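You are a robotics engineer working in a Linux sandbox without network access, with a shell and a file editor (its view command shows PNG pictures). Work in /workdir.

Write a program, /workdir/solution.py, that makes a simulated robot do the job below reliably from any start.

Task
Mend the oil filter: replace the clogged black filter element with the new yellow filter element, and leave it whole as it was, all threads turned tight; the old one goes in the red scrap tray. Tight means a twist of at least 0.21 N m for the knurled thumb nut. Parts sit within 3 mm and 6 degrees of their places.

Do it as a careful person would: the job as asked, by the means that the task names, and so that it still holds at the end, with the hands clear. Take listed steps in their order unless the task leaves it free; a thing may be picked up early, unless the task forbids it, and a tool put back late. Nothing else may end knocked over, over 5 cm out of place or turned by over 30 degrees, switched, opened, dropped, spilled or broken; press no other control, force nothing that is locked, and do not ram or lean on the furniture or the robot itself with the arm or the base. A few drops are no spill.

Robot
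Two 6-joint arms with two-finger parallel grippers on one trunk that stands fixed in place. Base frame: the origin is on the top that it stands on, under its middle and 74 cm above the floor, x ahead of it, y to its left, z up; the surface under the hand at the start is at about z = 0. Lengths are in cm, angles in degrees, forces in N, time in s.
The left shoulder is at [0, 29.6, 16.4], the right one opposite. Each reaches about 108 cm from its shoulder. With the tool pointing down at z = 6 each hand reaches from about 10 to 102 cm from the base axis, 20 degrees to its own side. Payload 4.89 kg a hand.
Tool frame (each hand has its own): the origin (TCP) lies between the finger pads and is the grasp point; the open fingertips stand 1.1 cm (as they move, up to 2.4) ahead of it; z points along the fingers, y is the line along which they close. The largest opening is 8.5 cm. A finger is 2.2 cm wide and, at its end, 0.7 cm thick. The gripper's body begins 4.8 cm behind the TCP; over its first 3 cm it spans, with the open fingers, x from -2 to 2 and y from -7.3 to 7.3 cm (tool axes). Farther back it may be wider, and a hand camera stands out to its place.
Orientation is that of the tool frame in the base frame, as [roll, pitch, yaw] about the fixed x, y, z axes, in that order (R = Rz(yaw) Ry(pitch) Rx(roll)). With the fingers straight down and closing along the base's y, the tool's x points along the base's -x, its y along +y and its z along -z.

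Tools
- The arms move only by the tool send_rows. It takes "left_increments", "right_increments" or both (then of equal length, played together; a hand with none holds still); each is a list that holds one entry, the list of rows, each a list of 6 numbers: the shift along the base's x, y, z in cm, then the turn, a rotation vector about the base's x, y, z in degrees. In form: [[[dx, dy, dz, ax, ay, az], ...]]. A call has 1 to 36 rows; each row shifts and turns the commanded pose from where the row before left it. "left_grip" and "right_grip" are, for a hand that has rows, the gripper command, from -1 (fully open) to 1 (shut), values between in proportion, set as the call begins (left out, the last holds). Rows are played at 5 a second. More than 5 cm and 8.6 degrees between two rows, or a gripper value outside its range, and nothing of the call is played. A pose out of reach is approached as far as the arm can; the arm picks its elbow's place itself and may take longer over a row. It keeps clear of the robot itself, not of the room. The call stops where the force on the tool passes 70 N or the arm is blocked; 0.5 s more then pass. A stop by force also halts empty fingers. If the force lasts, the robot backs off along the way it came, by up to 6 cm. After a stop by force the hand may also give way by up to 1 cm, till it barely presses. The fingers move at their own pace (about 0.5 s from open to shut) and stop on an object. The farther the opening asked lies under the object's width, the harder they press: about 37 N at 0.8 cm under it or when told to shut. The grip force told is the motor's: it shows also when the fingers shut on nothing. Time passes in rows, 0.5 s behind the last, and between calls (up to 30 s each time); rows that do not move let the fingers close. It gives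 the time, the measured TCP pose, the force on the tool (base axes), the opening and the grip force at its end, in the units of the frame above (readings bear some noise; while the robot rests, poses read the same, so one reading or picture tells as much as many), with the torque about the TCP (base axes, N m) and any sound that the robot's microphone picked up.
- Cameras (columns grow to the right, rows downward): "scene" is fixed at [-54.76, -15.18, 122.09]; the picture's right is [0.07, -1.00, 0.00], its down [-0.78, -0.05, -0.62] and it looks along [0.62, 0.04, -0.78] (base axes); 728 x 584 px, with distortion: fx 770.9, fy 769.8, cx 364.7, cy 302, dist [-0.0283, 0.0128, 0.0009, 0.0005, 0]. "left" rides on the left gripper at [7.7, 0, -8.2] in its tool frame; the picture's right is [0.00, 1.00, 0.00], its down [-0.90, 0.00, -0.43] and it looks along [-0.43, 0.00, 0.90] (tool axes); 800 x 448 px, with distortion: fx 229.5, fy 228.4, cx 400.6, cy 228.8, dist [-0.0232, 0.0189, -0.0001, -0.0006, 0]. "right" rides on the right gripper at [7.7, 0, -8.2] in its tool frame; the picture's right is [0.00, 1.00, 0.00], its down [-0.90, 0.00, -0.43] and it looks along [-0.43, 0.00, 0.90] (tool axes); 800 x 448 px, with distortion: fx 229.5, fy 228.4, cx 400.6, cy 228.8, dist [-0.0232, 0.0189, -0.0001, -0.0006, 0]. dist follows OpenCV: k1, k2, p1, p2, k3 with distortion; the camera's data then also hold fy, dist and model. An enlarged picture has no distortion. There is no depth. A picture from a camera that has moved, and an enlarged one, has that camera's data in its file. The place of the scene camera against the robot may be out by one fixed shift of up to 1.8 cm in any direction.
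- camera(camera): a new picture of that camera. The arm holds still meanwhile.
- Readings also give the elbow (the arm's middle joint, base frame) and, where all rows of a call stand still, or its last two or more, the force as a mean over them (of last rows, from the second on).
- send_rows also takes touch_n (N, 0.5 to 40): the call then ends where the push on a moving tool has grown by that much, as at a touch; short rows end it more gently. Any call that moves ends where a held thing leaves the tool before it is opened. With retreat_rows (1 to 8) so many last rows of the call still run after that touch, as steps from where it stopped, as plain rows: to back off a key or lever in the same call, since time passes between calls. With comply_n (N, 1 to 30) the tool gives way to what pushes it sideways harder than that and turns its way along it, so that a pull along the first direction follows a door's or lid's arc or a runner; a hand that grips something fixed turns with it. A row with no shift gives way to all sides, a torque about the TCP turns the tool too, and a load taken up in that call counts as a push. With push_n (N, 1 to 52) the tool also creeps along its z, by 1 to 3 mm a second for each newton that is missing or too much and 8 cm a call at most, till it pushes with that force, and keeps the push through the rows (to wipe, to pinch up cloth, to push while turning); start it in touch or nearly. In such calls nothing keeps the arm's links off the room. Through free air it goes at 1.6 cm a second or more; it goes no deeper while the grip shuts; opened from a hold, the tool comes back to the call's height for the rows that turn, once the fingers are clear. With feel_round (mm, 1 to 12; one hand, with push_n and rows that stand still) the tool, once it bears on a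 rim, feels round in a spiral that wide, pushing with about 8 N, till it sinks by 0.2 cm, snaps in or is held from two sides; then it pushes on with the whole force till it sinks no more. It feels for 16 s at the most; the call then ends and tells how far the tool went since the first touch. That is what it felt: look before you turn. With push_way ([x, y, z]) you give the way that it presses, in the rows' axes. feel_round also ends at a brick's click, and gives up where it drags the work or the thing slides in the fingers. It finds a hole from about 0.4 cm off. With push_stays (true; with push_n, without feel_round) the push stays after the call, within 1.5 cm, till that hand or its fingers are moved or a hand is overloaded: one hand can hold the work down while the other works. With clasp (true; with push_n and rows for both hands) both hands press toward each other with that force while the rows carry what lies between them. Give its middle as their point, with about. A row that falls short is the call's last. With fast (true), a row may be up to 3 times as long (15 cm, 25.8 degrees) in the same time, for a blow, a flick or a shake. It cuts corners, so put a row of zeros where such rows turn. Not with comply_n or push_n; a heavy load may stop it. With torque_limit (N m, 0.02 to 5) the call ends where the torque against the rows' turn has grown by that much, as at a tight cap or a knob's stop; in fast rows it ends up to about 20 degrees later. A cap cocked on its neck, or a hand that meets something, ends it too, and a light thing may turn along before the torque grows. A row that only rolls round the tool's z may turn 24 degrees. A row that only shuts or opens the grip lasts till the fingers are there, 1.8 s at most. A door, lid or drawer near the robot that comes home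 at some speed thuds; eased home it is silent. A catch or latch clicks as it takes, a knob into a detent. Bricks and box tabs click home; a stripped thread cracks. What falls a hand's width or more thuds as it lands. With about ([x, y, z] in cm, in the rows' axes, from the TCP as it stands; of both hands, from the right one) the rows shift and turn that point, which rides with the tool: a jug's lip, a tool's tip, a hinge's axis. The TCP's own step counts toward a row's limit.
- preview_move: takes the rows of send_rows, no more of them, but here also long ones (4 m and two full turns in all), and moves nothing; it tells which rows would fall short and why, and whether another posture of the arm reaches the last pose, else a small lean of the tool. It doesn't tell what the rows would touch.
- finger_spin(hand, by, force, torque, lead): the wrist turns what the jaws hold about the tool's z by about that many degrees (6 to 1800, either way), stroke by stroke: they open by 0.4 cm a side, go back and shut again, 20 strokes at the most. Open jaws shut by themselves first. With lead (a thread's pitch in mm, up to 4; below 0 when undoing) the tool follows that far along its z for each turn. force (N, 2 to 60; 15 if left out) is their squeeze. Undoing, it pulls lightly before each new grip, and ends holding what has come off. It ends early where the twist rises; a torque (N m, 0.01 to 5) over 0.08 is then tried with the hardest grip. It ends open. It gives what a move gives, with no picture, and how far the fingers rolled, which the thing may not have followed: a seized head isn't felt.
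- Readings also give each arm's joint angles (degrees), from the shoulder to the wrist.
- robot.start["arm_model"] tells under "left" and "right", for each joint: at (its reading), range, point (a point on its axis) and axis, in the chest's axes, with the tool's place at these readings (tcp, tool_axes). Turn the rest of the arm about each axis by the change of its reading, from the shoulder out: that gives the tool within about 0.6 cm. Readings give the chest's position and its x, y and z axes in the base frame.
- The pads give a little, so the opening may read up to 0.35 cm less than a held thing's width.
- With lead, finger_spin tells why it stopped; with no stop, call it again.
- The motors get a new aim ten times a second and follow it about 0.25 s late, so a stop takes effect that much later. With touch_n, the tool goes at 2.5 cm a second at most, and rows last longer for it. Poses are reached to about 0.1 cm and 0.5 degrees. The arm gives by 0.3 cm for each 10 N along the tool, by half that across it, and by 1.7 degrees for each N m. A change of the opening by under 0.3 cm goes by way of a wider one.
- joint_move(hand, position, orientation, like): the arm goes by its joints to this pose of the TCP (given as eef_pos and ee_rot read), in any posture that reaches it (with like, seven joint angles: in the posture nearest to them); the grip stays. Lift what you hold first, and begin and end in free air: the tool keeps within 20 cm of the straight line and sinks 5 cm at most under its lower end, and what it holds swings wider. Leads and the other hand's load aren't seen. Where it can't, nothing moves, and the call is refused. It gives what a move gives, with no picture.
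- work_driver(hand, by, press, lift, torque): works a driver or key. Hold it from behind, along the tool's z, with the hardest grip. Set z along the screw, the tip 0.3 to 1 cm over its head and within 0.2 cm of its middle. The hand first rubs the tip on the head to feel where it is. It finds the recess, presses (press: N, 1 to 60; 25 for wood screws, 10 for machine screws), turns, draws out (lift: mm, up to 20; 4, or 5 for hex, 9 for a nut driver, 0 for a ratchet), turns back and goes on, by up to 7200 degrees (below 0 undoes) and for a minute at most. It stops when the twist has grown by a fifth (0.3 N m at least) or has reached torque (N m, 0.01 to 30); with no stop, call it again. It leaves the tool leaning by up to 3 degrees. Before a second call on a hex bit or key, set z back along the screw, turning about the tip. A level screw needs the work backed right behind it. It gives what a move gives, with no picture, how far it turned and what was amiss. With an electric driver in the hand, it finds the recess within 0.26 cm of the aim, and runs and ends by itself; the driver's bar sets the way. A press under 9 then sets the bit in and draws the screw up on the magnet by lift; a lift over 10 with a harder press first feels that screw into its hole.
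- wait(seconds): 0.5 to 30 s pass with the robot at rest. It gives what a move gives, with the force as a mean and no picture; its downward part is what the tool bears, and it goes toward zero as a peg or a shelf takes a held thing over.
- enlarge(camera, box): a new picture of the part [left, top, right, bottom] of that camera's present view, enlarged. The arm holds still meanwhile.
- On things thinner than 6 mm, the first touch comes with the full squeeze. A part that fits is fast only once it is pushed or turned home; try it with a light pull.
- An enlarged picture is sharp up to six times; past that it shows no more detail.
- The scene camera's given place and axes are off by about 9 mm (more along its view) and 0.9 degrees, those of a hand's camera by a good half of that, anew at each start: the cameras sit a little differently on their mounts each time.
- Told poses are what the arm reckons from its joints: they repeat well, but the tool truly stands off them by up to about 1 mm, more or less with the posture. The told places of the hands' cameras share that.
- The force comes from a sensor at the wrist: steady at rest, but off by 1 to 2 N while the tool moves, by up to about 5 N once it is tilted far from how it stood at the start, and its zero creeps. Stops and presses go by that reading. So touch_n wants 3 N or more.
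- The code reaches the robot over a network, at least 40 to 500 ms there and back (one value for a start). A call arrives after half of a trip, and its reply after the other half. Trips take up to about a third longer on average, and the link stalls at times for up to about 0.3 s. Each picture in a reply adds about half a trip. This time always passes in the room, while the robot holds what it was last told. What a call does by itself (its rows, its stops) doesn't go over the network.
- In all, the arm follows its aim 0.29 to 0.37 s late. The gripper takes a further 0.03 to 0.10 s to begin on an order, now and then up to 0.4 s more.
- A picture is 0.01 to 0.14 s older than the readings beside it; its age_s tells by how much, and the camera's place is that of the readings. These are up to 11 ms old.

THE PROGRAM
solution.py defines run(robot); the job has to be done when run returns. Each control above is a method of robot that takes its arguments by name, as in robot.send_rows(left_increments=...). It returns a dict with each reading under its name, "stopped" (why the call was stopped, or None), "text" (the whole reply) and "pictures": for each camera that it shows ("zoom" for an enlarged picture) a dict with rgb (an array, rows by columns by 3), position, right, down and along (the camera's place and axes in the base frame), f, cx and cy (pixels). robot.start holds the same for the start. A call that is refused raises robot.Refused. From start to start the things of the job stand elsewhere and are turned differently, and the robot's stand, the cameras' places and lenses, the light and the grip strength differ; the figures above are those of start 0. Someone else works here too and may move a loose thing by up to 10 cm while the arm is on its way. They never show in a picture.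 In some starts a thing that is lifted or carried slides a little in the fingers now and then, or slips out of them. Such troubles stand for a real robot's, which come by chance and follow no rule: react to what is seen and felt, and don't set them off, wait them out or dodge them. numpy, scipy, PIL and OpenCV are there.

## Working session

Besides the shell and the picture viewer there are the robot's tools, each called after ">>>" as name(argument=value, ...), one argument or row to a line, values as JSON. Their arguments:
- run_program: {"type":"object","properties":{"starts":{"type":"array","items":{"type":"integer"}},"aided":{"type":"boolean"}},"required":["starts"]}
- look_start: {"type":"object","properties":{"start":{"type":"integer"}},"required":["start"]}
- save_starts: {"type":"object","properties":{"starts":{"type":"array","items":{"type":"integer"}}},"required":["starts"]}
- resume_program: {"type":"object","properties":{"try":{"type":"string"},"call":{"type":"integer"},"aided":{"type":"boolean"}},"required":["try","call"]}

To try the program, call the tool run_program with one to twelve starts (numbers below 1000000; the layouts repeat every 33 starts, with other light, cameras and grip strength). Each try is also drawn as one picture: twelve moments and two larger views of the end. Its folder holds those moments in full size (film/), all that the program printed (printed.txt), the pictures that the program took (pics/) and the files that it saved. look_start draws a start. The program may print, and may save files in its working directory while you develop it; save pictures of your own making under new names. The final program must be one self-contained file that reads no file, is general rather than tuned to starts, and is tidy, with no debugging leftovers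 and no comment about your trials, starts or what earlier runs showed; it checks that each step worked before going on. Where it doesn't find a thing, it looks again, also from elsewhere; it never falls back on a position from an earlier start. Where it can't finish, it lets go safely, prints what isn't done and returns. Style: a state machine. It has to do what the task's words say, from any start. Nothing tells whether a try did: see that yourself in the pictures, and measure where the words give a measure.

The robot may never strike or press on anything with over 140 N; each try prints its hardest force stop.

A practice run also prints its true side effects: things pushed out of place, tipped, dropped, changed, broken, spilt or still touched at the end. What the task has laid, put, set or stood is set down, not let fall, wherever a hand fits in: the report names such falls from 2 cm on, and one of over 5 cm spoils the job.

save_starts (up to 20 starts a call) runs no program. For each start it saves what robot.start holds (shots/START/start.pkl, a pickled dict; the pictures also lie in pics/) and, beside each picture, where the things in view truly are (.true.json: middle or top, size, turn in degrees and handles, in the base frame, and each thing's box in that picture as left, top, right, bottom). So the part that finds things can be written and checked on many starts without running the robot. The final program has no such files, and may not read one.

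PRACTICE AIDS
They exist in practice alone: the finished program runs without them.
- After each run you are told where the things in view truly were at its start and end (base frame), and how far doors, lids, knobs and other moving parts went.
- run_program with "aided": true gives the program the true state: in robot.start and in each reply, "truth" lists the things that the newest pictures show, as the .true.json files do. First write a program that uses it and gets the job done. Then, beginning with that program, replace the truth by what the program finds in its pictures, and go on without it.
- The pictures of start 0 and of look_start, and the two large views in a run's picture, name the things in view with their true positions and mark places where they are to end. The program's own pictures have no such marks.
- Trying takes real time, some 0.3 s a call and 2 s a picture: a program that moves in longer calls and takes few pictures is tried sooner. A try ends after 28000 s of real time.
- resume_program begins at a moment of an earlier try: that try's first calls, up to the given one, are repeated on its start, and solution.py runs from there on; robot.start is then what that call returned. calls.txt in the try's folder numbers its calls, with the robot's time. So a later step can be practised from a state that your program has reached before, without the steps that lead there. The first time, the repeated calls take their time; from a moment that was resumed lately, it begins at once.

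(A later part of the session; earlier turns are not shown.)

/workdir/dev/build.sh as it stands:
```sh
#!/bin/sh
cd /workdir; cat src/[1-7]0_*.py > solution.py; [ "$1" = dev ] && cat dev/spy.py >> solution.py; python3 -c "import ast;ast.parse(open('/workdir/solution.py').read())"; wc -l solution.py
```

```bash
cd /workdir; cat src/50_eyes.py src/60_work.py
```

```text
STATIONS = ((32, -22), (34, 4), (21, -9))
LOOKOUTS = ((22, -6, 0), (30, -22, 0), (34, 6, 0), (30, -12, 180), (24, 8, 180), (20, -14, 90), (24, 0, -90),
            (28, -26, 90), (34, -4, 90))
LOOKOUT_Z = 40.0
TRAY_RESTS = [(1.4, yaw, 0) for yaw in (0, 45, 90, 135)]

Fit = namedtuple("Fit", "score shows pose")


class Lookout(Bench):
    """Finds the things on the bench and keeps track of them."""

    def views_from_everywhere(self, hand, near=None):
        """The view from where the hand is, then from above the place near, then from all the lookouts."""
        yield hand.view()
        lookouts = [pose((x, y), LOOKOUT_Z, yaw) for x, y, yaw in LOOKOUTS]
        if near is not None:
            lookouts[:0] = [pose(near, LOOKOUT_Z - 8, hand.aim[3] + turn) for turn in (180, 90, -90)]
        for lookout in lookouts:
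            goals = lookout + np.outer([0, -30, 30], [0, 0, 0, 1, 0, 0])
            if self.stance(hand, goals, hand.opening).room > 1:
                self.hover(hand, goals, hand.opening, cost=np.array([0, 0.2, 0.2]))
                yield hand.view()

    def examine(self, hand, part, guesses=None):
        """Look closely for the part at one of these poses; notes its pose and returns whether it shows.

        The part is taken to rest level, unless it fits the picture clearly better when propped up.
        Which way round it rests is told from where its narrow end shows.
        """
        guesses = [part.pose] if guesses is None else guesses
        view = hand.close_view(part.shape, *guesses)

        def fits_from(guess, propped):
            tilted = 20 < abs(guess[4]) < 160
            if self.threaded(part, guess):
                spread = np.array([0.25, 0.25, 0.4, 0, 3 * propped, 3 * propped])
            else:
                spread = np.array([0.5, 0.5, 0.3 * propped, 8 * tilted, 5 * propped, 0])
            for start in (guess, part.shape.rough_fit(view, guess, 3 * spread)):
                p = part.shape.fine_fit(view, start, spread)
                support, likeness = part.shape.support(view, p), part.shape.likeness(view, p)
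                shows = support > part.least[0] and likeness > part.least[1] and p[2] > part.middle(p[4]) - 0.6
                yield Fit(support + likeness / 2 + shows - 0.15 * propped, shows, p)

        def best_from(poses):
            fits = sorted((fit for p in poses for fit in fits_from(p, part.propped(p))), key=lambda fit: -fit.score)
            fits += [fit for level in fits[:4:3] for fit in fits_from(level.pose, True)]
            return max(fits, key=lambda fit: fit.score)

        def right_way_round(fit):
            rests_on_table = abs(fit.pose[2] - part.middle(fit.pose[4])) < 0.25
            return fit.shows, part.shape.end_evidence(view, fit.pose) + 15 * rests_on_table

        best = best_from(guesses)
        if part.bulk and not self.threaded(part, best.pose):
            best = max(best, best_from(part.turned_over(best.pose)), key=right_way_round)
        if best.shows:
            part.pose = best.pose
        return best.shows

    def threaded(self, part, p):
        """Whether at pose p the part has the stud through its hole."""
        return -1 < p[2] - part.seat < 3.3 and abs(p[4]) < 20 and apart(p, self.stud) < 0.9

    def along_stud(self, part):
        return [pose(self.stud, part.seat + dz, 0) for dz in ((0.6, 0, 1.2) if part is self.nut else (1.1, 0, 2.2))]

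    def perches(self, part):
        """Where a part may have come to rest that fell on the filter: on the stud, on the rim or hooked on."""
        perches = self.along_stud(part)
        for yaw in YAWS[::2]:
            way = np.array([np.cos(np.radians(yaw)), np.sin(np.radians(yaw))])
            perches += [pose(self.stud + (part.radius + 0.9) * way, RIM_Z + part.height / 2, 0),
                        pose(self.stud + (part.radius + 0.5) * way, RIM_Z + part.radius, yaw + 90, 90)]
            perches += [pose(self.stud + 2.8 * way, STUD_TIP, yaw, 42)] * (part is self.housing)
        return perches

    def on_stud(self, hand, part):
        """Look whether the part is on the stud, and note it if so."""
        last = part.pose
        if self.examine(hand, part, self.along_stud(part)) and self.threaded(part, part.pose):
            part.place = FILTER
            return True
        part.pose = last
        return False

    def shows_twice(self, hand, part, guesses):
        """Whether the part shows at one of these poses, and at the same place once more after a step aside."""
        last, here = part.pose, hand.aim
        if not self.examine(hand, part, guesses):
            return False
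        steps = [here + (x, y, 0, 0, 0, 0) for x, y in ((4, 0), (-4, 0), (0, 4), (0, -4))]
        obstacles = np.vstack([self.obstacles(), self.other(hand).balls()])
        first, part.pose = part.pose, last
        hand.move(steps[hand.links.clearance(np.array(steps), hand.opening, obstacles).argmax()])
        again = self.examine(hand, part, [first]) and apart(part.pose, first) < 0.6 and self.in_sight(here, part.pose)
        if not again:
            part.pose = last
        hand.move(here)
        return again

    def likely_poses(self, part, view):
        """Sets of poses at which to look closely for a part that this view may show."""
        covered = any(other.place == FILTER and other.seat >= part.seat for other in self.parts)
        if not covered and part.pose is not None and apart(part.pose, self.stud) < 12:
            yield self.perches(part)
        tried = []
        for score, p in part.shape.sightings([view], part.rests(), 20):
            if score < 0.35 or len(tried) == 3:
                return
            if all(apart(p, earlier) > 3 for earlier in tried) and self.in_sight(view.position, p):
                tried.append(p)
                yield [p] + [pose(p, *rest) for rest in part.rests()]

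    def find(self, hand, part):
        """Look for a part that is not where it was."""
        part.place = LOST
        for view in self.views_from_everywhere(hand, part.pose):
            if any(self.shows_twice(hand, part, guesses) for guesses in self.likely_poses(part, view)):
                part.place = FILTER if self.threaded(part, part.pose) else TABLE
                return
        raise Trouble(f"the {part.name} is nowhere to be seen")

    def find_tray(self, hand):
        for view in self.views_from_everywhere(hand):
            sightings = TRAY_SHAPE.sightings([view], TRAY_RESTS, 25)
            if self.tray is not None:
                again = TRAY_SHAPE.rough_fit(view, self.tray, (2, 2, 0, 10, 0, 0))
                sightings.append((TRAY_SHAPE.likeness(view, again) + 0.02, again))
            score, tray = max(sightings, key=lambda sighting: sighting[0], default=(0, None))
            if score > 0.8:
                self.tray = tray
                return
        raise Trouble("the scrap tray is nowhere to be seen")

    def measure_grasp(self, hand):
        """See how the load sits in the fingers."""
        part, expected = hand.load, hand.load_pose()
        view = hand.close_view(part.shape, expected)
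        for slide in [(0, 0, dz, 0, tilt, 0) for dz in (0, -0.9, -1.8) for tilt in (0, -12, 12)]:
            fit = part.shape.fine_fit(view, expected + slide, (0.25, 0.1, 0.4, 0, 4, 0))
            if abs(fit[4] - expected[4]) < 2.5:
                fit = part.shape.fine_fit(view, np.r_[fit[:4], expected[4:]], (0.1, 0.06, 0.1, 0, 0, 0))
            if part.shape.support(view, fit) > part.least[0] and part.shape.likeness(view, fit) > part.least[1]:
                hand.note_grasp(fit)
                return True
        if hand.read("grip_width") < 2 * part.radius - 0.8:
            raise Trouble(f"the {part.name} has slipped out")
        return False

    def survey(self):
        """Find the filter, the tray and the new element, and the leaflet and the wall behind them."""
        hand, views = self.right, []
        self.park(self.left, -60)
        for xy in STATIONS:
            self.travel(hand, pose(xy, LOOKOUT_Z, 0))
            views.append(hand.view())
            hand.move(hand.aim + (0, 4, 0, 0, 0, 0))
            views.append(hand.view())
        hand.white = colour_cast(views[-1].picture)
        views = [View(view.picture, hand.mount, hand.white) for view in views]
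        self.map_leaflet(views)
        self.find_filter(hand)
        for part in (self.nut, self.housing, self.old):
            part.pose = pose(self.stud, part.seat, 0)
        score, self.tray = max(TRAY_SHAPE.sightings(views, TRAY_RESTS, 25), key=lambda s: s[0], default=(0, None))
        if score < 0.6:
            self.tray = None
            self.find_tray(hand)
        for score, p in self.new.shape.sightings(views, self.new.rests()[:1])[:1]:
            if score > 0.5:
                self.new.place, self.new.pose = TABLE, p
        for view in views:
            view.hide((self.leaflet[:, None, :3] + turned((4, 0), (4, 3))[::6]).reshape(-1, 3))
        self.wall = wall_behind(views, self.stud)
        if self.new.place == LOST:
            self.find(hand, self.new)

    def find_filter(self, hand):
        """Find the place at which the housing shows with the nut on top."""
        for view in self.views_from_everywhere(hand):
            for score, p in HOUSING_SHAPE.sightings([view], [(self.housing.seat, 0, 0)])[:2]:
                self.stud = p[:2]
                if (score > 0.4 and not self.behind_leaflet(view.position, p)
                        and self.examine(hand, self.nut, [pose(p, self.nut.seat, 0)])):
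                    self.stud = self.nut.pose[:2]
                    return
        raise Trouble("the filter is nowhere to be seen")

    def map_leaflet(self, views):
        marks = np.vstack([marks_in_space(*pair) for pair in zip(views[::2], views[1::2])])
        robot = np.vstack([MAST, self.left.balls()])
        apart_from_robot = gap(np.c_[marks, np.zeros(len(marks))][:, None], robot) > 3
        self.leaflet = sheet_through(marks[apart_from_robot & (marks[:, 2] > 2) & (marks[:, 2] < 35)])

    def views_round_nut(self, hand):
        """Close views of the nut on the filter from all sides and two heights."""
        views = []
        around = [self.nut.pose + (x, y, 0, 0, 0, 0) for x in (-1, 1) for y in (-1, 1)]
        facing = hand.links.facing(pose(self.stud, TRAVEL_Z, 0))
        for turn, z, aside in ((140, 24, 3), (50, 18.5, 0), (-50, 24, -3), (-140, 18.5, 0)):
            goals = np.array([pose(self.stud, z, yaw) for yaw in YAWS])
            goals[:, :2] += aside * axes_of(goals)[:, :2, 1]
            goal = self.hover(hand, goals, hand.opening, cost=0.01 * np.abs(wrap(YAWS - facing - turn)))
            hand.move(goal)
            if not views:
                hand.white = colour_cast(hand.view().picture)
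            views.append(hand.close_view(NUT_SHAPE, *around))
        return views

    def learn_camera(self, hand, views, sway):
        """Work out from views of the nut how the hand's camera really sits."""
        mount, place, support = calibrate(NUT_SHAPE, views, pose(self.stud, self.nut.seat, 0), sway)
        if support < 0.7:
            raise Trouble(f"the {hand.name} camera's views of the nut do not agree")
        hand.mount = mount
        return place[:2]


LEAD = 0.125 / 360
NUT_OPENING = 4.8
NUT_GRIP = 1.55
PULL_FORCE = 2.5
SEAT_TORQUE = 0.12
TIGHT_TORQUE = 0.33
NUT_LOOSE = 13.65


class Fitter(Lookout):
    """Takes parts up, sets them down and fits them."""

    def take(self, part):
        """Get the part into the right hand, upright, from wherever it is."""
        hand = self.right
        for holder in (self.left, self.right):
            if holder.load and (holder is self.left or holder.load is not part or part.misses
                                or not self.sits_well(hand)):
                self.set_aside(holder)
        if part.place == LOST:
            self.find(self.busy_hand(), part)
        if part.place == FILTER:
            self.lift_off(part)
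        elif part.place == TABLE:
            self.bring_in_reach(part)
            self.pick_up(hand, part, part.grips_from_above(part.pose))

    def busy_hand(self):
        return self.right if self.left.resting is not None else self.left

    @staticmethod
    def sits_well(hand):
        return abs(hand.grasp[3]) < 8 and abs(hand.grasp[0]) < 0.7 and hand.grasp[2] > -hand.load.grip - 1.3

    def bring_in_reach(self, part):
        """Move and turn a loose part till it stands where the right hand can take it from above."""
        for least in [ROOMY if part is self.new else 0.5] + [0.5] * 7:
            if part.place != TABLE:
                break
            part.slack = 0.0
            if (part.upright() and part.misses < 2 and not self.in_tray(part)
                    and self.stance(self.right, part.grips_from_above(part.pose), part.opening, part).room > least):
                return
            hand, stance = self.best_grip(part)
            if stance.room < -0.3 or part.misses > 2:
                self.drag_clear(part)
            else:
                self.pick_up(hand, part, stance.goal[None])
                self.set_aside(hand)
        raise Trouble(f"the {part.name} does not stand where it was put")

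    def best_hand(self, goals, opening, part, cost):
        stances = {hand: self.stance(hand, goals, opening, part, cost + 0.3 * (hand is self.left))
                   for hand in (self.right, self.left)}
        return max(stances.items(), key=lambda entry: entry[1].merit)

    def best_grip(self, part):
        """The hand and the stance that get at the part with the least slack; after a miss, others get a turn."""
        grips, cost = part.grips(part.pose)
        cost = cost + self.dice.random(len(cost)) * 2 * (part.misses > 0)
        for part.slack in (0.0, 0.8, 1.5):
            hand, stance = self.best_hand(grips, part.opening, part, cost)
            if stance.room > -0.3:
                break
        return hand, stance

    def drag_clear(self, part):
        """Roll or slide a cornered part out into the open, with the tips of the shut fingers on its top."""
        part.slack, part.misses = 1.0, 0
        ways = np.c_[np.cos(np.radians(YAWS)), np.sin(np.radians(YAWS)), np.zeros((len(YAWS), 2))]
        things = np.vstack([self.obstacles(part)] + [[*arm.links.base[:2], 3, 9] for arm in (self.left, self.right)])
        way = (gap(part.balls() + 2 * ways[:, None], things) + gap(part.balls() + 5 * ways[:, None], things)).argmax()
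        start = part.pose[:2] - 0.8 * ways[way, :2]
        goals = np.array([pose(start, part.top() + FINGER_TIP, yaw) for yaw in YAWS])
        hand, stance = self.best_hand(goals, 0.5, part, 0.5 * np.abs(np.sin(np.radians(YAWS - YAWS[way]))))
        goal = self.hover(hand, stance.goal[None], 0.5, part)
        hand.shut()
        if hand.feel(goal[2] + 1.5 - hand.aim[2], 4, 1.0) or hand.feel(-2.3, 4, 0.2):
            pressing = raised(hand.aim, -0.18)
            hand.play([pressing, *between(pressing, pressing + np.r_[4 * ways[way, :2], 0, 0, 0, 0], 0.4)])
        hand.rise_to(TRAVEL_Z)
        hand.open(FULL_OPEN)
        self.find(hand, part)

    def pick_up(self, hand, part, grips):
        """Take a loose part up, looking at it again from just above it and from between the fingers."""
        grip, planned = self.hover(hand, grips, part.opening, part), part.pose
        hand.open(part.opening)
        for height in (part.top() + 4.8, grip[2]):
            height += part.pose[2] - planned[2]
            if hand.feel(height - hand.aim[2], 5, 1.0) and hand.aim[2] > height + 0.8:
                part.place, part.misses = LOST, part.misses + 1
                raise Trouble(f"the fingers met something on the way to the {part.name}")
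            if not self.examine(hand, part):
                part.place, part.misses = LOST, part.misses + 1
                raise Trouble(f"the {part.name} is not where it was")
            change = np.r_[part.pose[:3] - planned[:3], wrap(part.pose[3:] - planned[3:])]
            if apart(part.pose, planned) > 1.5 or np.abs(change[3:5]).max() > 25:
                part.misses += 1
                raise Trouble(f"the {part.name} does not lie as it seemed from afar")
            hand.settle(np.r_[grip[:2] + change[:2], hand.aim[2], grip[3] + change[3], grip[4:]], 0.1)
        self.grip(hand, part)
        hand.rise_to(max(self.travel_height(hand, hand.aim), hand.aim[2] + 6))
        part.slack, part.misses = 0.0, 0
        self.measure_grasp(hand)

    @staticmethod
    def grip(hand, part):
        hand.note_grasp(part.pose)
        if abs(hand.shut() - 2 * part.radius) > 0.45:
            part.place, part.misses = LOST, part.misses + 1
            raise Trouble(f"the fingers did not close on the {part.name}")
        hand.grasp[1] = 0
        hand.load, part.place = part, HAND

    def lift_off(self, part):
        """Draw a part off the stud."""
        hand = self.right
        if part is self.nut:
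            self.unscrew()
        else:
            part.pose[:2] = self.stud
            grip = self.hover(hand, part.grips_from_above(part.pose), part.opening, FILTER)
            hand.open(part.opening)
            if not self.on_stud(hand, part):
                part.place = LOST
                raise Trouble(f"the {part.name} does not show on the filter")
            self.come_down(hand, np.r_[part.pose[:2] if part.pose[2] > part.seat + 0.5 else self.stud,
                                       max(part.pose[2] - 0.3, part.seat) + part.grip, grip[3:]])
            part.pose[:3] = hand.measured()[:3] - part.grip * UP
            self.grip(hand, part)
        if hand.feel(self.travel_height(hand, hand.aim) - hand.aim[2], 10, 1.0):
            raise Trouble(f"the {part.name} did not come up: {hand.reading['stopped']}")
        self.measure_grasp(hand)

    @staticmethod
    def come_down(hand, goal):
        """Line the open hand up above goal and lower it there."""
        hand.settle(np.r_[goal[:2], hand.aim[2], goal[3:]])
        if hand.feel(goal[2] - hand.aim[2], 5, 1.0):
            raise Trouble("the fingers met something on the way down")

    def lower(self, hand, z):
        """Lower the load till it bears on something; returns how far its middle then is above z."""
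        way = hand.load_pose()[2] - z
        if way < 1 or not hand.feel(0.6 - way, 4, 0.4):
            hand.feel(z - 0.7 - hand.load_pose()[2], 4, 0.2)
        self.measure_grasp(hand)
        return hand.load_pose()[2] - z

    def let_go(self, hand, place):
        """Leave the load where it is and rise clear of it."""
        part = hand.load
        part.place, part.pose, part.misses = place, hand.load_pose(), 0
        hand.open(part.opening)
        hand.rise_to(TRAVEL_Z)

    def stand(self, hand, target, still_there=None):
        """Lower the load to the pose target and let go; still_there checks the place once more from close by."""
        part = hand.load
        seen = self.measure_grasp(hand)
        if seen and still_there is None and not hand.view().is_bare(target, part.radius + 1.2):
            raise Trouble(f"the place for the {part.name} is taken")
        goal = hand.pose_for(target)
        hand.move(np.r_[goal[:2], min(hand.aim[2], goal[2] + 8.5), goal[3:]])
        blocked = hand.feel(goal[2] + 3.2 - hand.aim[2], 5, 1.0)
        if still_there and not still_there():
            raise Trouble(f"the place for the {part.name} has changed")
        if blocked or self.lower(hand, target[2]) > (1.1 if seen and part.misses < 2 else 3.0):
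            part.misses += 1
            raise Trouble(f"something is in the way of the {part.name}")
        self.let_go(hand, TABLE)
        part.pose[2:] = target[2:]
        if not self.examine(hand, part):
            self.find(hand, part)

    def set_aside(self, hand):
        """Put the load on a free place of the table: upright if the hand can lean that far, else on its side."""
        part = hand.load
        pitch = set_down_pitch(hand.grasp[3])
        xy, goals = self.free_spot(hand, pitch)
        self.taken_spots.append(xy)
        goal = self.hover(hand, goals, part.opening)
        self.stand(hand, pose(xy, part.middle(pitch), goal[3], pitch))
        self.taken_spots.pop()

    def set_down_here(self, hand):
        """Lower the load straight down on whatever is under it, and let go."""
        hand.feel(FINGER_TIP - hand.aim[2], 4, 0.4)
        self.let_go(hand, TABLE)

    def put_in_tray(self, hand):
        part, planned = hand.load, self.tray
        z = TRAY_FLOOR + part.height / 2
        shifts = np.array([[x, y, 0] for x in (0, -2.2, 2.2) for y in (0, -3, 3)]) @ turn_of(planned).T
        goals = np.vstack([self.set_downs(hand, planned[:3] + shift, z) for shift in shifts])
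        goal = self.hover(hand, goals, part.opening, cost=np.repeat(0.2 * apart(shifts, (0, 0)), len(YAWS)))
        above = hand.aim
        self.find_tray(hand)
        if apart(self.tray, planned) > 1.5 or apart(hand.aim, above) > 0.5:
            raise Trouble("the scrap tray has been moved")
        target = pose(hand.load_pose(), z, goal[3])
        self.stand(hand, target, lambda: TRAY_SHAPE.likeness(hand.view(), self.tray) > 0.65)

    def aim_at_stud(self, hand):
        """Hold the load upright just over the stud's tip."""
        part = hand.load
        for _ in range(2):
            if not self.measure_grasp(hand) or not self.sits_well(hand):
                self.set_aside(hand)
                raise Trouble(f"the {part.name} sat badly in the fingers")
            hand.settle(hand.pose_for(pose(self.stud, STUD_TIP + 0.7 + part.height / 2, hand.aim[3])))

    def slide_on(self, part):
        """Bring a part down over the stud, and feel it in where it meets a rim on the way to its seat."""
        hand = self.right
        self.take(part)
        self.hover(hand, self.set_downs(hand, self.stud, part.seat), part.opening, FILTER)
        self.aim_at_stud(hand)
        for _ in range(4):
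            if self.lower(hand, part.seat) < 0.3:
                self.let_go(hand, FILTER)
                return
            if not self.sits_well(hand):
                break
            hand.play([hand.aim] * 5, push_n=10, feel_round=3)
        part.misses += 1
        raise Trouble(f"the {part.name} does not go down over the stud")

    def seated(self, part):
        """Whether the part sits on its seat, as the right hand sees it from above."""
        hand = self.right
        if apart(hand.aim, self.stud) > 1 or hand.aim[2] > TRAVEL_Z + 1:
            self.hover(hand, np.array([pose(self.stud, TRAVEL_Z, yaw) for yaw in YAWS]), hand.opening)
        if not self.on_stud(hand, part):
            self.find(hand, part)
        return part.place == FILTER and abs(part.pose[2] - part.seat) < 0.35

    def arc(self):
        """The widest range of yaws through which the right hand can turn the nut."""
        hand = self.right
        self.hover(hand, np.array([pose(self.stud, self.nut.seat + NUT_GRIP, yaw) for yaw in YAWS]),
                   NUT_OPENING, FILTER)
        yaws = hand.links.facing(hand.aim) + np.arange(-150.0, 151.0, 5.0)
        poses = np.array([pose(self.stud, self.nut.seat + NUT_GRIP, yaw) for yaw in yaws])
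        obstacles = np.vstack([self.obstacles(FILTER), self.left.balls()])
        runs = ndimage.label(hand.links.clearance(poses, NUT_OPENING, obstacles) > 0.8)[0]
        free = yaws[runs == np.bincount(runs)[1:].argmax() + 1] if runs.any() else []
        if len(free) < 19:
            raise Trouble("no room to turn the nut")
        return free[0], free[-1]

    def open_round_nut(self, yaw):
        """Bring the open fingers round the nut on the stud."""
        hand = self.right
        hand.open(NUT_OPENING)
        self.travel(hand, pose(self.stud, TRAVEL_Z, yaw))
        if not self.on_stud(hand, self.nut):
            self.nut.place = LOST
            raise Trouble("the thumb nut does not show on the filter")
        self.nut.pose = pose(self.stud, max(self.nut.pose[2] - 0.1, self.nut.seat), 0)
        self.come_down(hand, pose(self.stud, self.nut.pose[2] + NUT_GRIP, yaw))

    def swing_to(self, yaw):
        """Let go of the nut and turn the open hand round it."""
        hand, goal = self.right, pose(self.stud, self.nut.pose[2] + NUT_GRIP, yaw)
        hand.open(NUT_OPENING)
        hand.follow(between(hand.aim, goal, turn=22), still=2)
        hand.settle(goal, 0.06)

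    def gauge_stud(self):
        """Grip the tight nut from two sides: that draws the hand onto the stud's axis.

        Returns close views of the nut between the fingers.
        """
        hand, (low, _) = self.right, self.arc()
        self.open_round_nut(low + 90)
        lines, views = [], []
        for yaw in (low + 90, low):
            hand.settle(pose(self.stud, hand.aim[2], yaw))
            if abs(hand.shut() - 2 * self.nut.radius) > 0.45:
                raise Trouble("the fingers did not close on the thumb nut")
            closing = axes_of(hand.measured())[:2, 1]
            lines.append(np.r_[closing, closing @ hand.measured()[:2]])
            views.append(hand.close_view(NUT_SHAPE, self.nut.pose))
            hand.open(NUT_OPENING)
        self.stud = np.linalg.solve(np.array(lines)[:, :2], np.array(lines)[:, 2])
        hand.rise_to(TRAVEL_Z)
        return views

    def pull_at_nut(self):
        """Shut the fingers on the nut and lift them a little; returns how hard its thread holds them back."""
        hand = self.right
        hand.rest()
        level, free_force = hand.aim, hand.read("ft_force")[2]
        hand.follow([raised(level, 0.35)], opening=0, pause=5, still=3)
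        pull = free_force - hand.read("ft_force")[2]
        if abs(hand.read("grip_width") - 2 * self.nut.radius) > 0.45:
            self.nut.place = LOST
            raise Trouble("the thumb nut has left the stud")
        hand.follow([level])
        return pull

    def turn_nut(self, by, **options):
        """One stroke with the nut in the fingers, following its thread; returns whether the twist stopped it."""
        hand = self.right
        rise = np.clip(self.nut.pose[2] + LEAD * by, self.nut.seat, NUT_LOOSE) - self.nut.pose[2]
        stopped = hand.play(between(hand.aim, hand.aim + (0, 0, rise, by, 0, 0), turn=20), still=2, **options)
        if stopped and "torque" not in stopped:
            raise Trouble(f"the right arm stopped: {stopped}")
        self.nut.pose[2] += rise
        self.nut.place, hand.load = FILTER, None
        return stopped is not None

    def unscrew(self):
        """Turn the nut off, stroke by stroke, and end holding it."""
        low, high = self.arc()
        self.open_round_nut(low)
        for _ in range(int(3300 / (high - low)) + 1):
            if self.pull_at_nut() < PULL_FORCE:
                self.grip(self.right, self.nut)
                return
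            self.turn_nut(high - low)
            self.swing_to(low)
        raise Trouble("the thumb nut has not come off")

    def set_nut_on_stud(self, yaw):
        """Bring the nut down on the stud's tip and keep hold of it."""
        hand, nut = self.right, self.nut
        self.travel(hand, pose(self.stud, TRAVEL_Z, yaw))
        self.aim_at_stud(hand)
        if abs(hand.grasp[3]) > 3 or hand.grasp[2] < -nut.grip - 0.7:
            self.set_aside(hand)
            raise Trouble("the thumb nut sat badly in the fingers")
        if abs(self.lower(hand, NUT_LOOSE + 0.1)) > 0.5:
            nut.misses += 1
            raise Trouble("the thumb nut has missed the stud")
        hand.move(raised(hand.aim, -0.1))
        nut.pose = pose(self.stud, NUT_LOOSE, 0)

    def screw_down(self):
        """Turn the nut on, stroke by stroke, till it meets the housing; returns the middle of the strokes."""
        hand, nut = self.right, self.nut
        if nut.place == LOST:
            self.find(hand, nut)
        if nut.place != FILTER:
            self.take(nut)
        low, high = self.arc()
        if hand.load:
            self.set_nut_on_stud(high)
        else:
            self.open_round_nut(high)
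            hand.shut()
        for turned_by in np.arange(0, 3400, high - low):
            if self.turn_nut(low - high, torque_limit=SEAT_TORQUE):
                nut.pose[2] = nut.seat
                return (low + high) / 2
            self.swing_to(high)
            if self.pull_at_nut() < PULL_FORCE:
                nut.pose[2] = NUT_LOOSE
                if turned_by > 800:
                    self.grip(hand, nut)
                    nut.misses += 1
                    raise Trouble("the thumb nut has not caught its thread")
        raise Trouble("the thumb nut has not come to its seat")

    def tighten(self, yaw):
        """Turn the seated nut on in small steps till the wrist has twice read enough twist."""
        hand = self.right
        self.swing_to(yaw + 25)
        hand.rest()
        zero = hand.read("ft_torque")[2]
        hand.shut()
        twists = [0.0, 0.0]
        while sorted(twists)[-2] < TIGHT_TORQUE and len(twists) < 18:
            hand.follow([hand.aim - (0, 0, 0, 3, 0, 0)], still=1)
            twists.append(hand.read("ft_torque")[2] - zero)
        hand.open(NUT_OPENING)
        hand.rise_to(TRAVEL_Z)
        if sorted(twists)[-2] < TIGHT_TORQUE - 0.07:
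            raise Trouble("the thumb nut has not come tight")
        return sorted(twists)[-2]
```

```bash
cd /workdir; cat src/70_job.py; cat dev/spy.py; cat dev/drop.json; cat dev/drop_all.json
```

```text
class Job(Fitter):
    """The state machine: each state does one step, checks it and names the next state.

    A state that meets trouble is entered again, and picks up from where things then are.
    """

    TRIES = 14

    def look_round(self):
        for hand in (self.left, self.right):
            if hand.aim[2] < LOOKOUT_Z:
                hand.rise_to(LOOKOUT_Z)
        self.survey()
        return self.learn_left_camera

    def learn_left_camera(self):
        self.stud = self.learn_camera(self.left, self.views_round_nut(self.left), 1.0)
        self.nut.pose[:2] = self.stud
        return self.learn_right_camera

    def learn_right_camera(self):
        views = self.views_round_nut(self.right)
        self.stud = self.learn_camera(self.right, views, 1.0)
        self.learn_camera(self.right, views + self.gauge_stud(), 0.04)
        return self.get_element_ready

    def get_element_ready(self):
        self.put_by(self.new)
        return self.remove_nut

    def put_by(self, part):
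        """Get the part, from wherever it is, to stand on the table within the right hand's reach."""
        if part.place == LOST:
            self.find(self.busy_hand(), part)
        if part.place == FILTER:
            self.lift_off(part)
        for hand in (self.left, self.right):
            if hand.load:
                self.set_aside(hand)
        self.bring_in_reach(part)

    def remove_nut(self):
        self.put_by(self.nut)
        return self.remove_housing

    def remove_housing(self):
        self.put_by(self.housing)
        return self.scrap_old_element

    def scrap_old_element(self):
        if self.old.place == LOST:
            self.find(self.right, self.old)
        if not self.in_tray(self.old):
            self.take(self.old)
            self.put_in_tray(self.right)
        self.find_tray(self.right)
        if not self.in_tray(self.old):
            raise Trouble("the old element is not in the tray")
        return self.check_work if self.nut.place == FILTER else self.fit_new_element

    def fit(self, part):
        if part.place == LOST:
            self.find(self.busy_hand(), part)
        if part.place != FILTER or not self.seated(part):
            self.slide_on(part)
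            if not self.seated(part):
                raise Trouble(f"the {part.name} does not sit on its seat")

    def fit_new_element(self):
        self.fit(self.new)
        return self.fit_housing

    def fit_housing(self):
        self.fit(self.housing)
        return self.fit_nut

    def fit_nut(self):
        twist = self.tighten(self.screw_down())
        print(f"The thumb nut is tightened with {twist:.2f} N m.")
        if not self.seated(self.nut):
            self.put_by(self.nut)
            raise Trouble("the thumb nut came tight above its seat")
        return self.check_work

    def check_work(self):
        hand = self.right
        self.hover(hand, np.array([pose(self.old.pose, TRAVEL_Z + 4, yaw) for yaw in YAWS]), hand.opening)
        if not self.examine(hand, self.old):
            self.find(hand, self.old)
        self.find_tray(hand)
        if not self.in_tray(self.old):
            return self.scrap_old_element
        self.park(hand, 45)
        return None

    def recover(self):
        """Get the hands up and clear again, with their loads if they still have them."""
        for hand in (self.right, self.left):
            if hand.resting is not None:
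                continue
            hand.rest()
            part, width = hand.load, hand.read("grip_width")
            if part and width < 2 * part.radius - 0.8:
                if width > 0.5:
                    self.set_down_here(hand)
                part.place, part.pose, hand.load = LOST, hand.load_pose(), None
            if not hand.load and hand.read("gripper_force") > 5:
                hand.open(max(width + 1.6, part.opening if part else 0))
            height = self.travel_height(hand, hand.aim)
            if height > hand.aim[2] + 0.3 and hand.work_free(height) and hand.load:
                self.let_go(hand, FILTER if apart(hand.aim, self.stud) < 2 else LOST)

    def give_up(self, step):
        """Leave things safe, and say what is not done."""
        for hand in (self.right, self.left):
            for put_down in (self.set_aside, self.set_aside, self.set_aside, self.set_down_here):
                if hand.load:
                    self.attempt(put_down, hand)
        print(f"Not done: stopped at the step '{step.replace('_', ' ')}'.")
        for part in self.parts:
            print(f"The {part.name} is {part.place}.")

    def attempt(self, action, *arguments):
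        """Run an action and return its result; after any trouble get clear and return the action itself."""
        try:
            return action(*arguments)
        except Exception as trouble:
            print(f"Trouble: {trouble}.")
        try:
            self.recover()
        except Exception as trouble:
            print(f"Trouble while getting clear: {trouble}.")
        return action

    def run(self):
        state, entered = self.look_round, Counter()
        while state:
            entered[state] += 1
            if entered[state] > self.TRIES:
                self.give_up(state.__name__)
                return
            state = self.attempt(state)
        print("Done: the new element is in, the nut is tight and the old element is in the tray.")


def run(robot):
    Job(robot).run()


# ---- development wrapper (not part of the final program) ----
import json, functools, time, traceback, sys
np.set_printoptions(precision=2,suppress=True,linewidth=200)
LOG=[]; DET=open('detail.txt','w'); _p=print; STACK=[]
class Spy:
    def __init__(s,robot): s.r=robot; s.start=robot.start; s.Refused=robot.Refused; s.truth=robot.start.get("truth"); s.last=robot.start; s.n=0
    def __getattr__(s,n):
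        f=getattr(s.r,n)
        def g(**k):
            r=f(**k); s.n+=1
            if "truth" in r: s.truth=r["truth"]
            if "time_s" in r: s.last=r
            if r.get("pictures"):
                LOG.append(dict(tag="/".join(STACK[-3:]),cam=k["camera"],kind=n,truth=s.truth,read={a:b for a,b in s.last.items() if a.endswith(("pos","rot","width"))},mount=getattr(JOB,k["camera"]).mount.tolist(),white=getattr(JOB,k["camera"]).white.tolist()))
            if "time_s" in r:
                h='left' if 'left_increments' in k else 'right'
                extra=[l for l in r["text"].split("\n") if not l.startswith(("left_","right_","chest","time_s","left joints","right joints","head pan"))]
                if STACK and STACK[-1].startswith('tighten'): D('tw',r['right_ft_torque'][2],r['right_grip_width'])
                if extra: D("   !"," | ".join(e.replace("the force on the tool changed by as much as was asked","touch").split("; the commanded")[0] for e in extra)[:150],r[h+'_eef_pos'],r[h+'_ft_force'],r[h+'_grip_width'])
            return r
        return g
def D(*a): _p(f"{SPY.n:3} {SPY.last['time_s']:6.1f}"," "*len(STACK),*a,file=DET); DET.flush()
def print(*a):
    if sys.exc_info()[0] not in (None,Trouble): D(traceback.format_exc()); _p("UNEXPECTED")
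    D("PRINT",*a); _p(SPY.n,*a)
def truth_of(part):
    for t in SPY.truth or []:
        if {'thumb nut':'nut','housing':'hous','old element':'black','new element':'yellow'}[part.name] in t['name']: return np.array(t['centre']),t['tilt']
def show(a): return a.name if hasattr(a,'name') else a.__name__ if hasattr(a,'__name__') else np.round(a,2) if isinstance(a,(np.ndarray,float)) and np.size(a)<8 else '.' if isinstance(a,(np.ndarray,list,View)) else tuple(show(b) for b in a) if isinstance(a,tuple) else a
def traced(cls,name,after=None,quiet=False):
    f=getattr(cls,name)
    @functools.wraps(f)
    def g(self,*a,**k):
        if not quiet: D(name,*[show(x) for x in a])
        STACK.append(name+" "+" ".join(x.name for x in a if isinstance(x,Part))); t=time.process_time()
        try: r=f(self,*a,**k)
        finally: STACK.pop()
        if quiet or after: D(name if quiet else " ->",*([show(x) for x in a if hasattr(x,'name')] if quiet else []),show(r),*(after(self,r,*a) if after else ()),f"[{time.process_time()-t:.1f}s]" if time.process_time()-t>1.5 else "")
        return r
    setattr(cls,name,g)
LASTQ={}
for nm in('support','likeness'):
    def mk(nm):
        f=getattr(Shape,nm)
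        def g(self,v,p):
            r=f(self,v,p); LASTQ.setdefault(nm,[]).append(round(float(r),2)); return r
        setattr(Shape,nm,g)
    mk(nm)
def q():
    r=f"sup {max(LASTQ.get('support',[0]))} lik {max(LASTQ.get('likeness',[0]))}"; LASTQ.clear(); return r
def err(part,p):
    t=truth_of(part); return ("ERR",p[:3]-t[0],t[1]) if t and p is not None else ()
for n in "look_round learn_left_camera get_element_ready learn_right_camera remove_nut remove_housing scrap_old_element fit_new_element fit_housing fit_nut check_work recover pick_up lift_off set_aside put_in_tray slide_on unscrew screw_down tighten find set_nut_on_stud".split(): traced(Job,n)
traced(Job,'examine',lambda s,r,h,p,*a:(p.pose,q(),*err(p,p.pose)),True)
traced(Job,'measure_grasp',lambda s,r,h:(h.grasp,h.load_pose()[:3],q(),*err(h.load,h.load_pose())),True)
traced(Job,'hover',lambda s,r,h,*a:("clr",round(float(h.links.clearance(r,h.opening,s.obstacles(a[2] if len(a)>2 else None))[0]),1),s.other(h).resting),True)
traced(Job,'survey',lambda s,r:(s.stud,s.new.pose,s.tray,len(s.leaflet),q()))
traced(Job,'find_tray',lambda s,r,h:(s.tray,q()),True)
traced(Job,'learn_camera',lambda s,r,h,*a:(h.mount,h.white,q()),True)
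traced(Job,'gauge_stud',lambda s,r:(s.stud,),True)
traced(Job,'pull_at_nut',lambda s,r:(s.right.read('ft_force'),s.right.measured()[:3],round(s.nut.pose[2],2)),True); traced(Job,'drag_clear'); traced(Job,'turn_nut',lambda s,r,b:(s.right.read('ft_force'),s.right.read('ft_torque')[2]),True)
traced(Job,'free_spot',None,True); traced(Job,'bring_in_reach'); traced(Job,'arc',None,True); traced(Job,'lower',lambda s,r,h,*a:(h.read('ft_force'),q()),True)
traced(View,'is_bare',None,True)
import os
DROPS=json.load(open('/workdir/dev/drop.json')) if os.path.exists('/workdir/dev/drop.json') else []
_follow=Hand.follow
def follow(self,poses,**k):
    poses=list(poses)
    if self.load and not k and poses[-1][2]>17 and len(poses)>3 and self.aim[2]>17:
        for d in DROPS:
            if d[0]==self.load.name and d[1] in "/".join(STACK):
                DROPS.remove(d); n=np.random.default_rng(SPY.n).integers(1,len(poses)-1) if len(d)<3 else d[2]%len(poses)
                _follow(self,poses[:n]); op=self.opening; D("TEST DROP",d,self.aim)
                self.play(poses[n:n+3],opening=op+1.2); self.play([self.aim],opening=0); self.opening=op
                raise Trouble("test drop")
    return _follow(self,poses,**k)
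Hand.follow=follow
_play=Hand.play
def play(self,poses,*a,**k):
    poses=list(poses); r=_play(self,poses,*a,**k)
    if r==FELL_SHORT: D("FELL SHORT",len(poses),poses[-1],self.aim,self.read("ft_force"),self.reading.get(self.name+"_joint angles"))
    return r
Hand.play=play
def run(robot):
    global SPY,JOB
    SPY=Spy(robot); JOB=Job(SPY)
    if DROPS and isinstance(DROPS[0][0],list):
        k=int(robot.start["pictures"]["scene"]["rgb"].sum())%len(DROPS); DROPS[:]=DROPS[k]; _p("drops",DROPS)
    try: JOB.run()
    except Exception: D(traceback.format_exc()); raise
    finally: json.dump(LOG,open("log.json","w"))
[[["old element", "put_in_tray", 1], ["housing", "slide_on"], ["thumb nut", "remove_nut"]], [["old element", "put_in_tray", 2], ["thumb nut", "screw_down"], ["housing", "remove_housing", -2]], [["thumb nut", "remove_nut"], ["new element", "slide_on", -2], ["thumb nut", "screw_down", -2]]][["thumb nut","remove_nut"],["housing","remove_housing"],["old element","scrap_old"],["new element","fit_new"]]
```

```bash
cd /workdir; mv dev/drop.json dev/drop_030.json; dev/build.sh dev; awk 'length>120' src/*.py; sed -n 280,340p src/30_see.py
```

```text
1822 solution.py
    def outcome(change):
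        mount, shift = np.split(change * spread, [6])
        return mount, p + np.r_[shift, 0, 0, 0, 0], [View(view.picture, mount, view.white) for view in views]

    def off_fits(change):
        _, place, corrected = outcome(change - 9)
        misses = [(new.project(shape.points(place)[0][::12]) - old.project(shape.points(fit)[0][::12])).ravel()
                  * old.pixel_size(fit) for old, new, fit in zip(views, corrected, fits)]
        return np.r_[10 * np.concatenate(misses), change - 9]

    def off_rims(change, scale):
        _, place, corrected = outcome(change - 9)
        return np.concatenate([0.25 * soften(shape.distance(view, place, rim), scale)
                               for view, rim in zip(corrected, rims)] + [change - 9])

    change = least_squares(off_fits, np.full(8, 9.0), loss="soft_l1", diff_step=1e-4).x
    for scale in (0.15, 0.04):
        change = least_squares(off_rims, change, args=(scale,), diff_step=1e-4, ftol=1e-5, max_nfev=20).x
    mount, place, corrected = outcome(change - 9)
    return mount, place, np.median([shape.support(view, place) for view in corrected])


def marks_in_space(first, second):
    """Where the marks lie that show in two views taken side by side."""
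    greys = [cv2.cvtColor(view.picture["rgb"], cv2.COLOR_RGB2GRAY) for view in (first, second)]
    corners = cv2.goodFeaturesToTrack(cv2.GaussianBlur(greys[0], (0, 0), 1), 900, 0.004, 5)
    if corners is None:
        return np.zeros((0, 3))
    there = cv2.calcOpticalFlowPyrLK(*greys, corners, None, winSize=(13, 13), maxLevel=4)[0]
    back = cv2.calcOpticalFlowPyrLK(*greys[::-1], there, None, winSize=(13, 13), maxLevel=4)[0]
    rays, others = first.rays(corners), second.rays(there)
    normals = np.cross(rays, others)
    depths = (np.cross(second.position - first.position, others) * normals).sum(1) / ((normals ** 2).sum(1) + 1e-9)
    points = first.position + depths[:, None] * rays
    miss = np.linalg.norm(second.project(points) - there[:, 0], axis=1)
    return points[(np.linalg.norm(back - corners, axis=2)[:, 0] < 0.5) & (miss < 1.5) & (depths > 10) & (depths < 80)]


def sheet_through(marks):
    """Balls that fill the upright sheet in which most of the marks lie, down to the table."""
    if len(marks) < 60:
        return np.zeros((0, 4))
    a, b, c = marks[np.random.default_rng(0).integers(len(marks), size=(3, 400))]
    normals = unit(np.cross(b - a, c - a) + 1e-6 * UP)
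    inside = (np.abs(normals @ marks.T - (normals * a).sum(1)[:, None]) < 0.7) & (np.abs(normals[:, 2:]) < 0.85)
    marks = marks[inside[inside.sum(1).argmax()]]
    if len(marks) < 50:
        return np.zeros((0, 4))
    middle = marks.mean(0)
    normal = np.linalg.svd(marks - middle, full_matrices=False)[2][2]
    normal *= -np.sign(normal[:2] @ middle[:2])
    across = unit(np.cross(UP, normal))
    upward = np.cross(normal, across)
    offsets = np.sort((marks - middle) @ across)
    offsets = max(np.split(offsets, np.flatnonzero(np.diff(offsets) > 6) + 1), key=len)
    left, right = np.percentile(offsets, [1, 99]) + (-1, 1)
    bottom, top = -middle[2] / upward[2], np.percentile((marks - middle) @ upward, 99.5) + 2.5
    centres = [middle + u * across + v * upward - 0.8 * normal
               for u in np.linspace(left, right, int((right - left) / 2.8) + 2)
               for v in np.linspace(bottom, top, int((top - bottom) / 2.8) + 2)]
    return np.c_[centres, np.full(len(centres), 2.2)]
```

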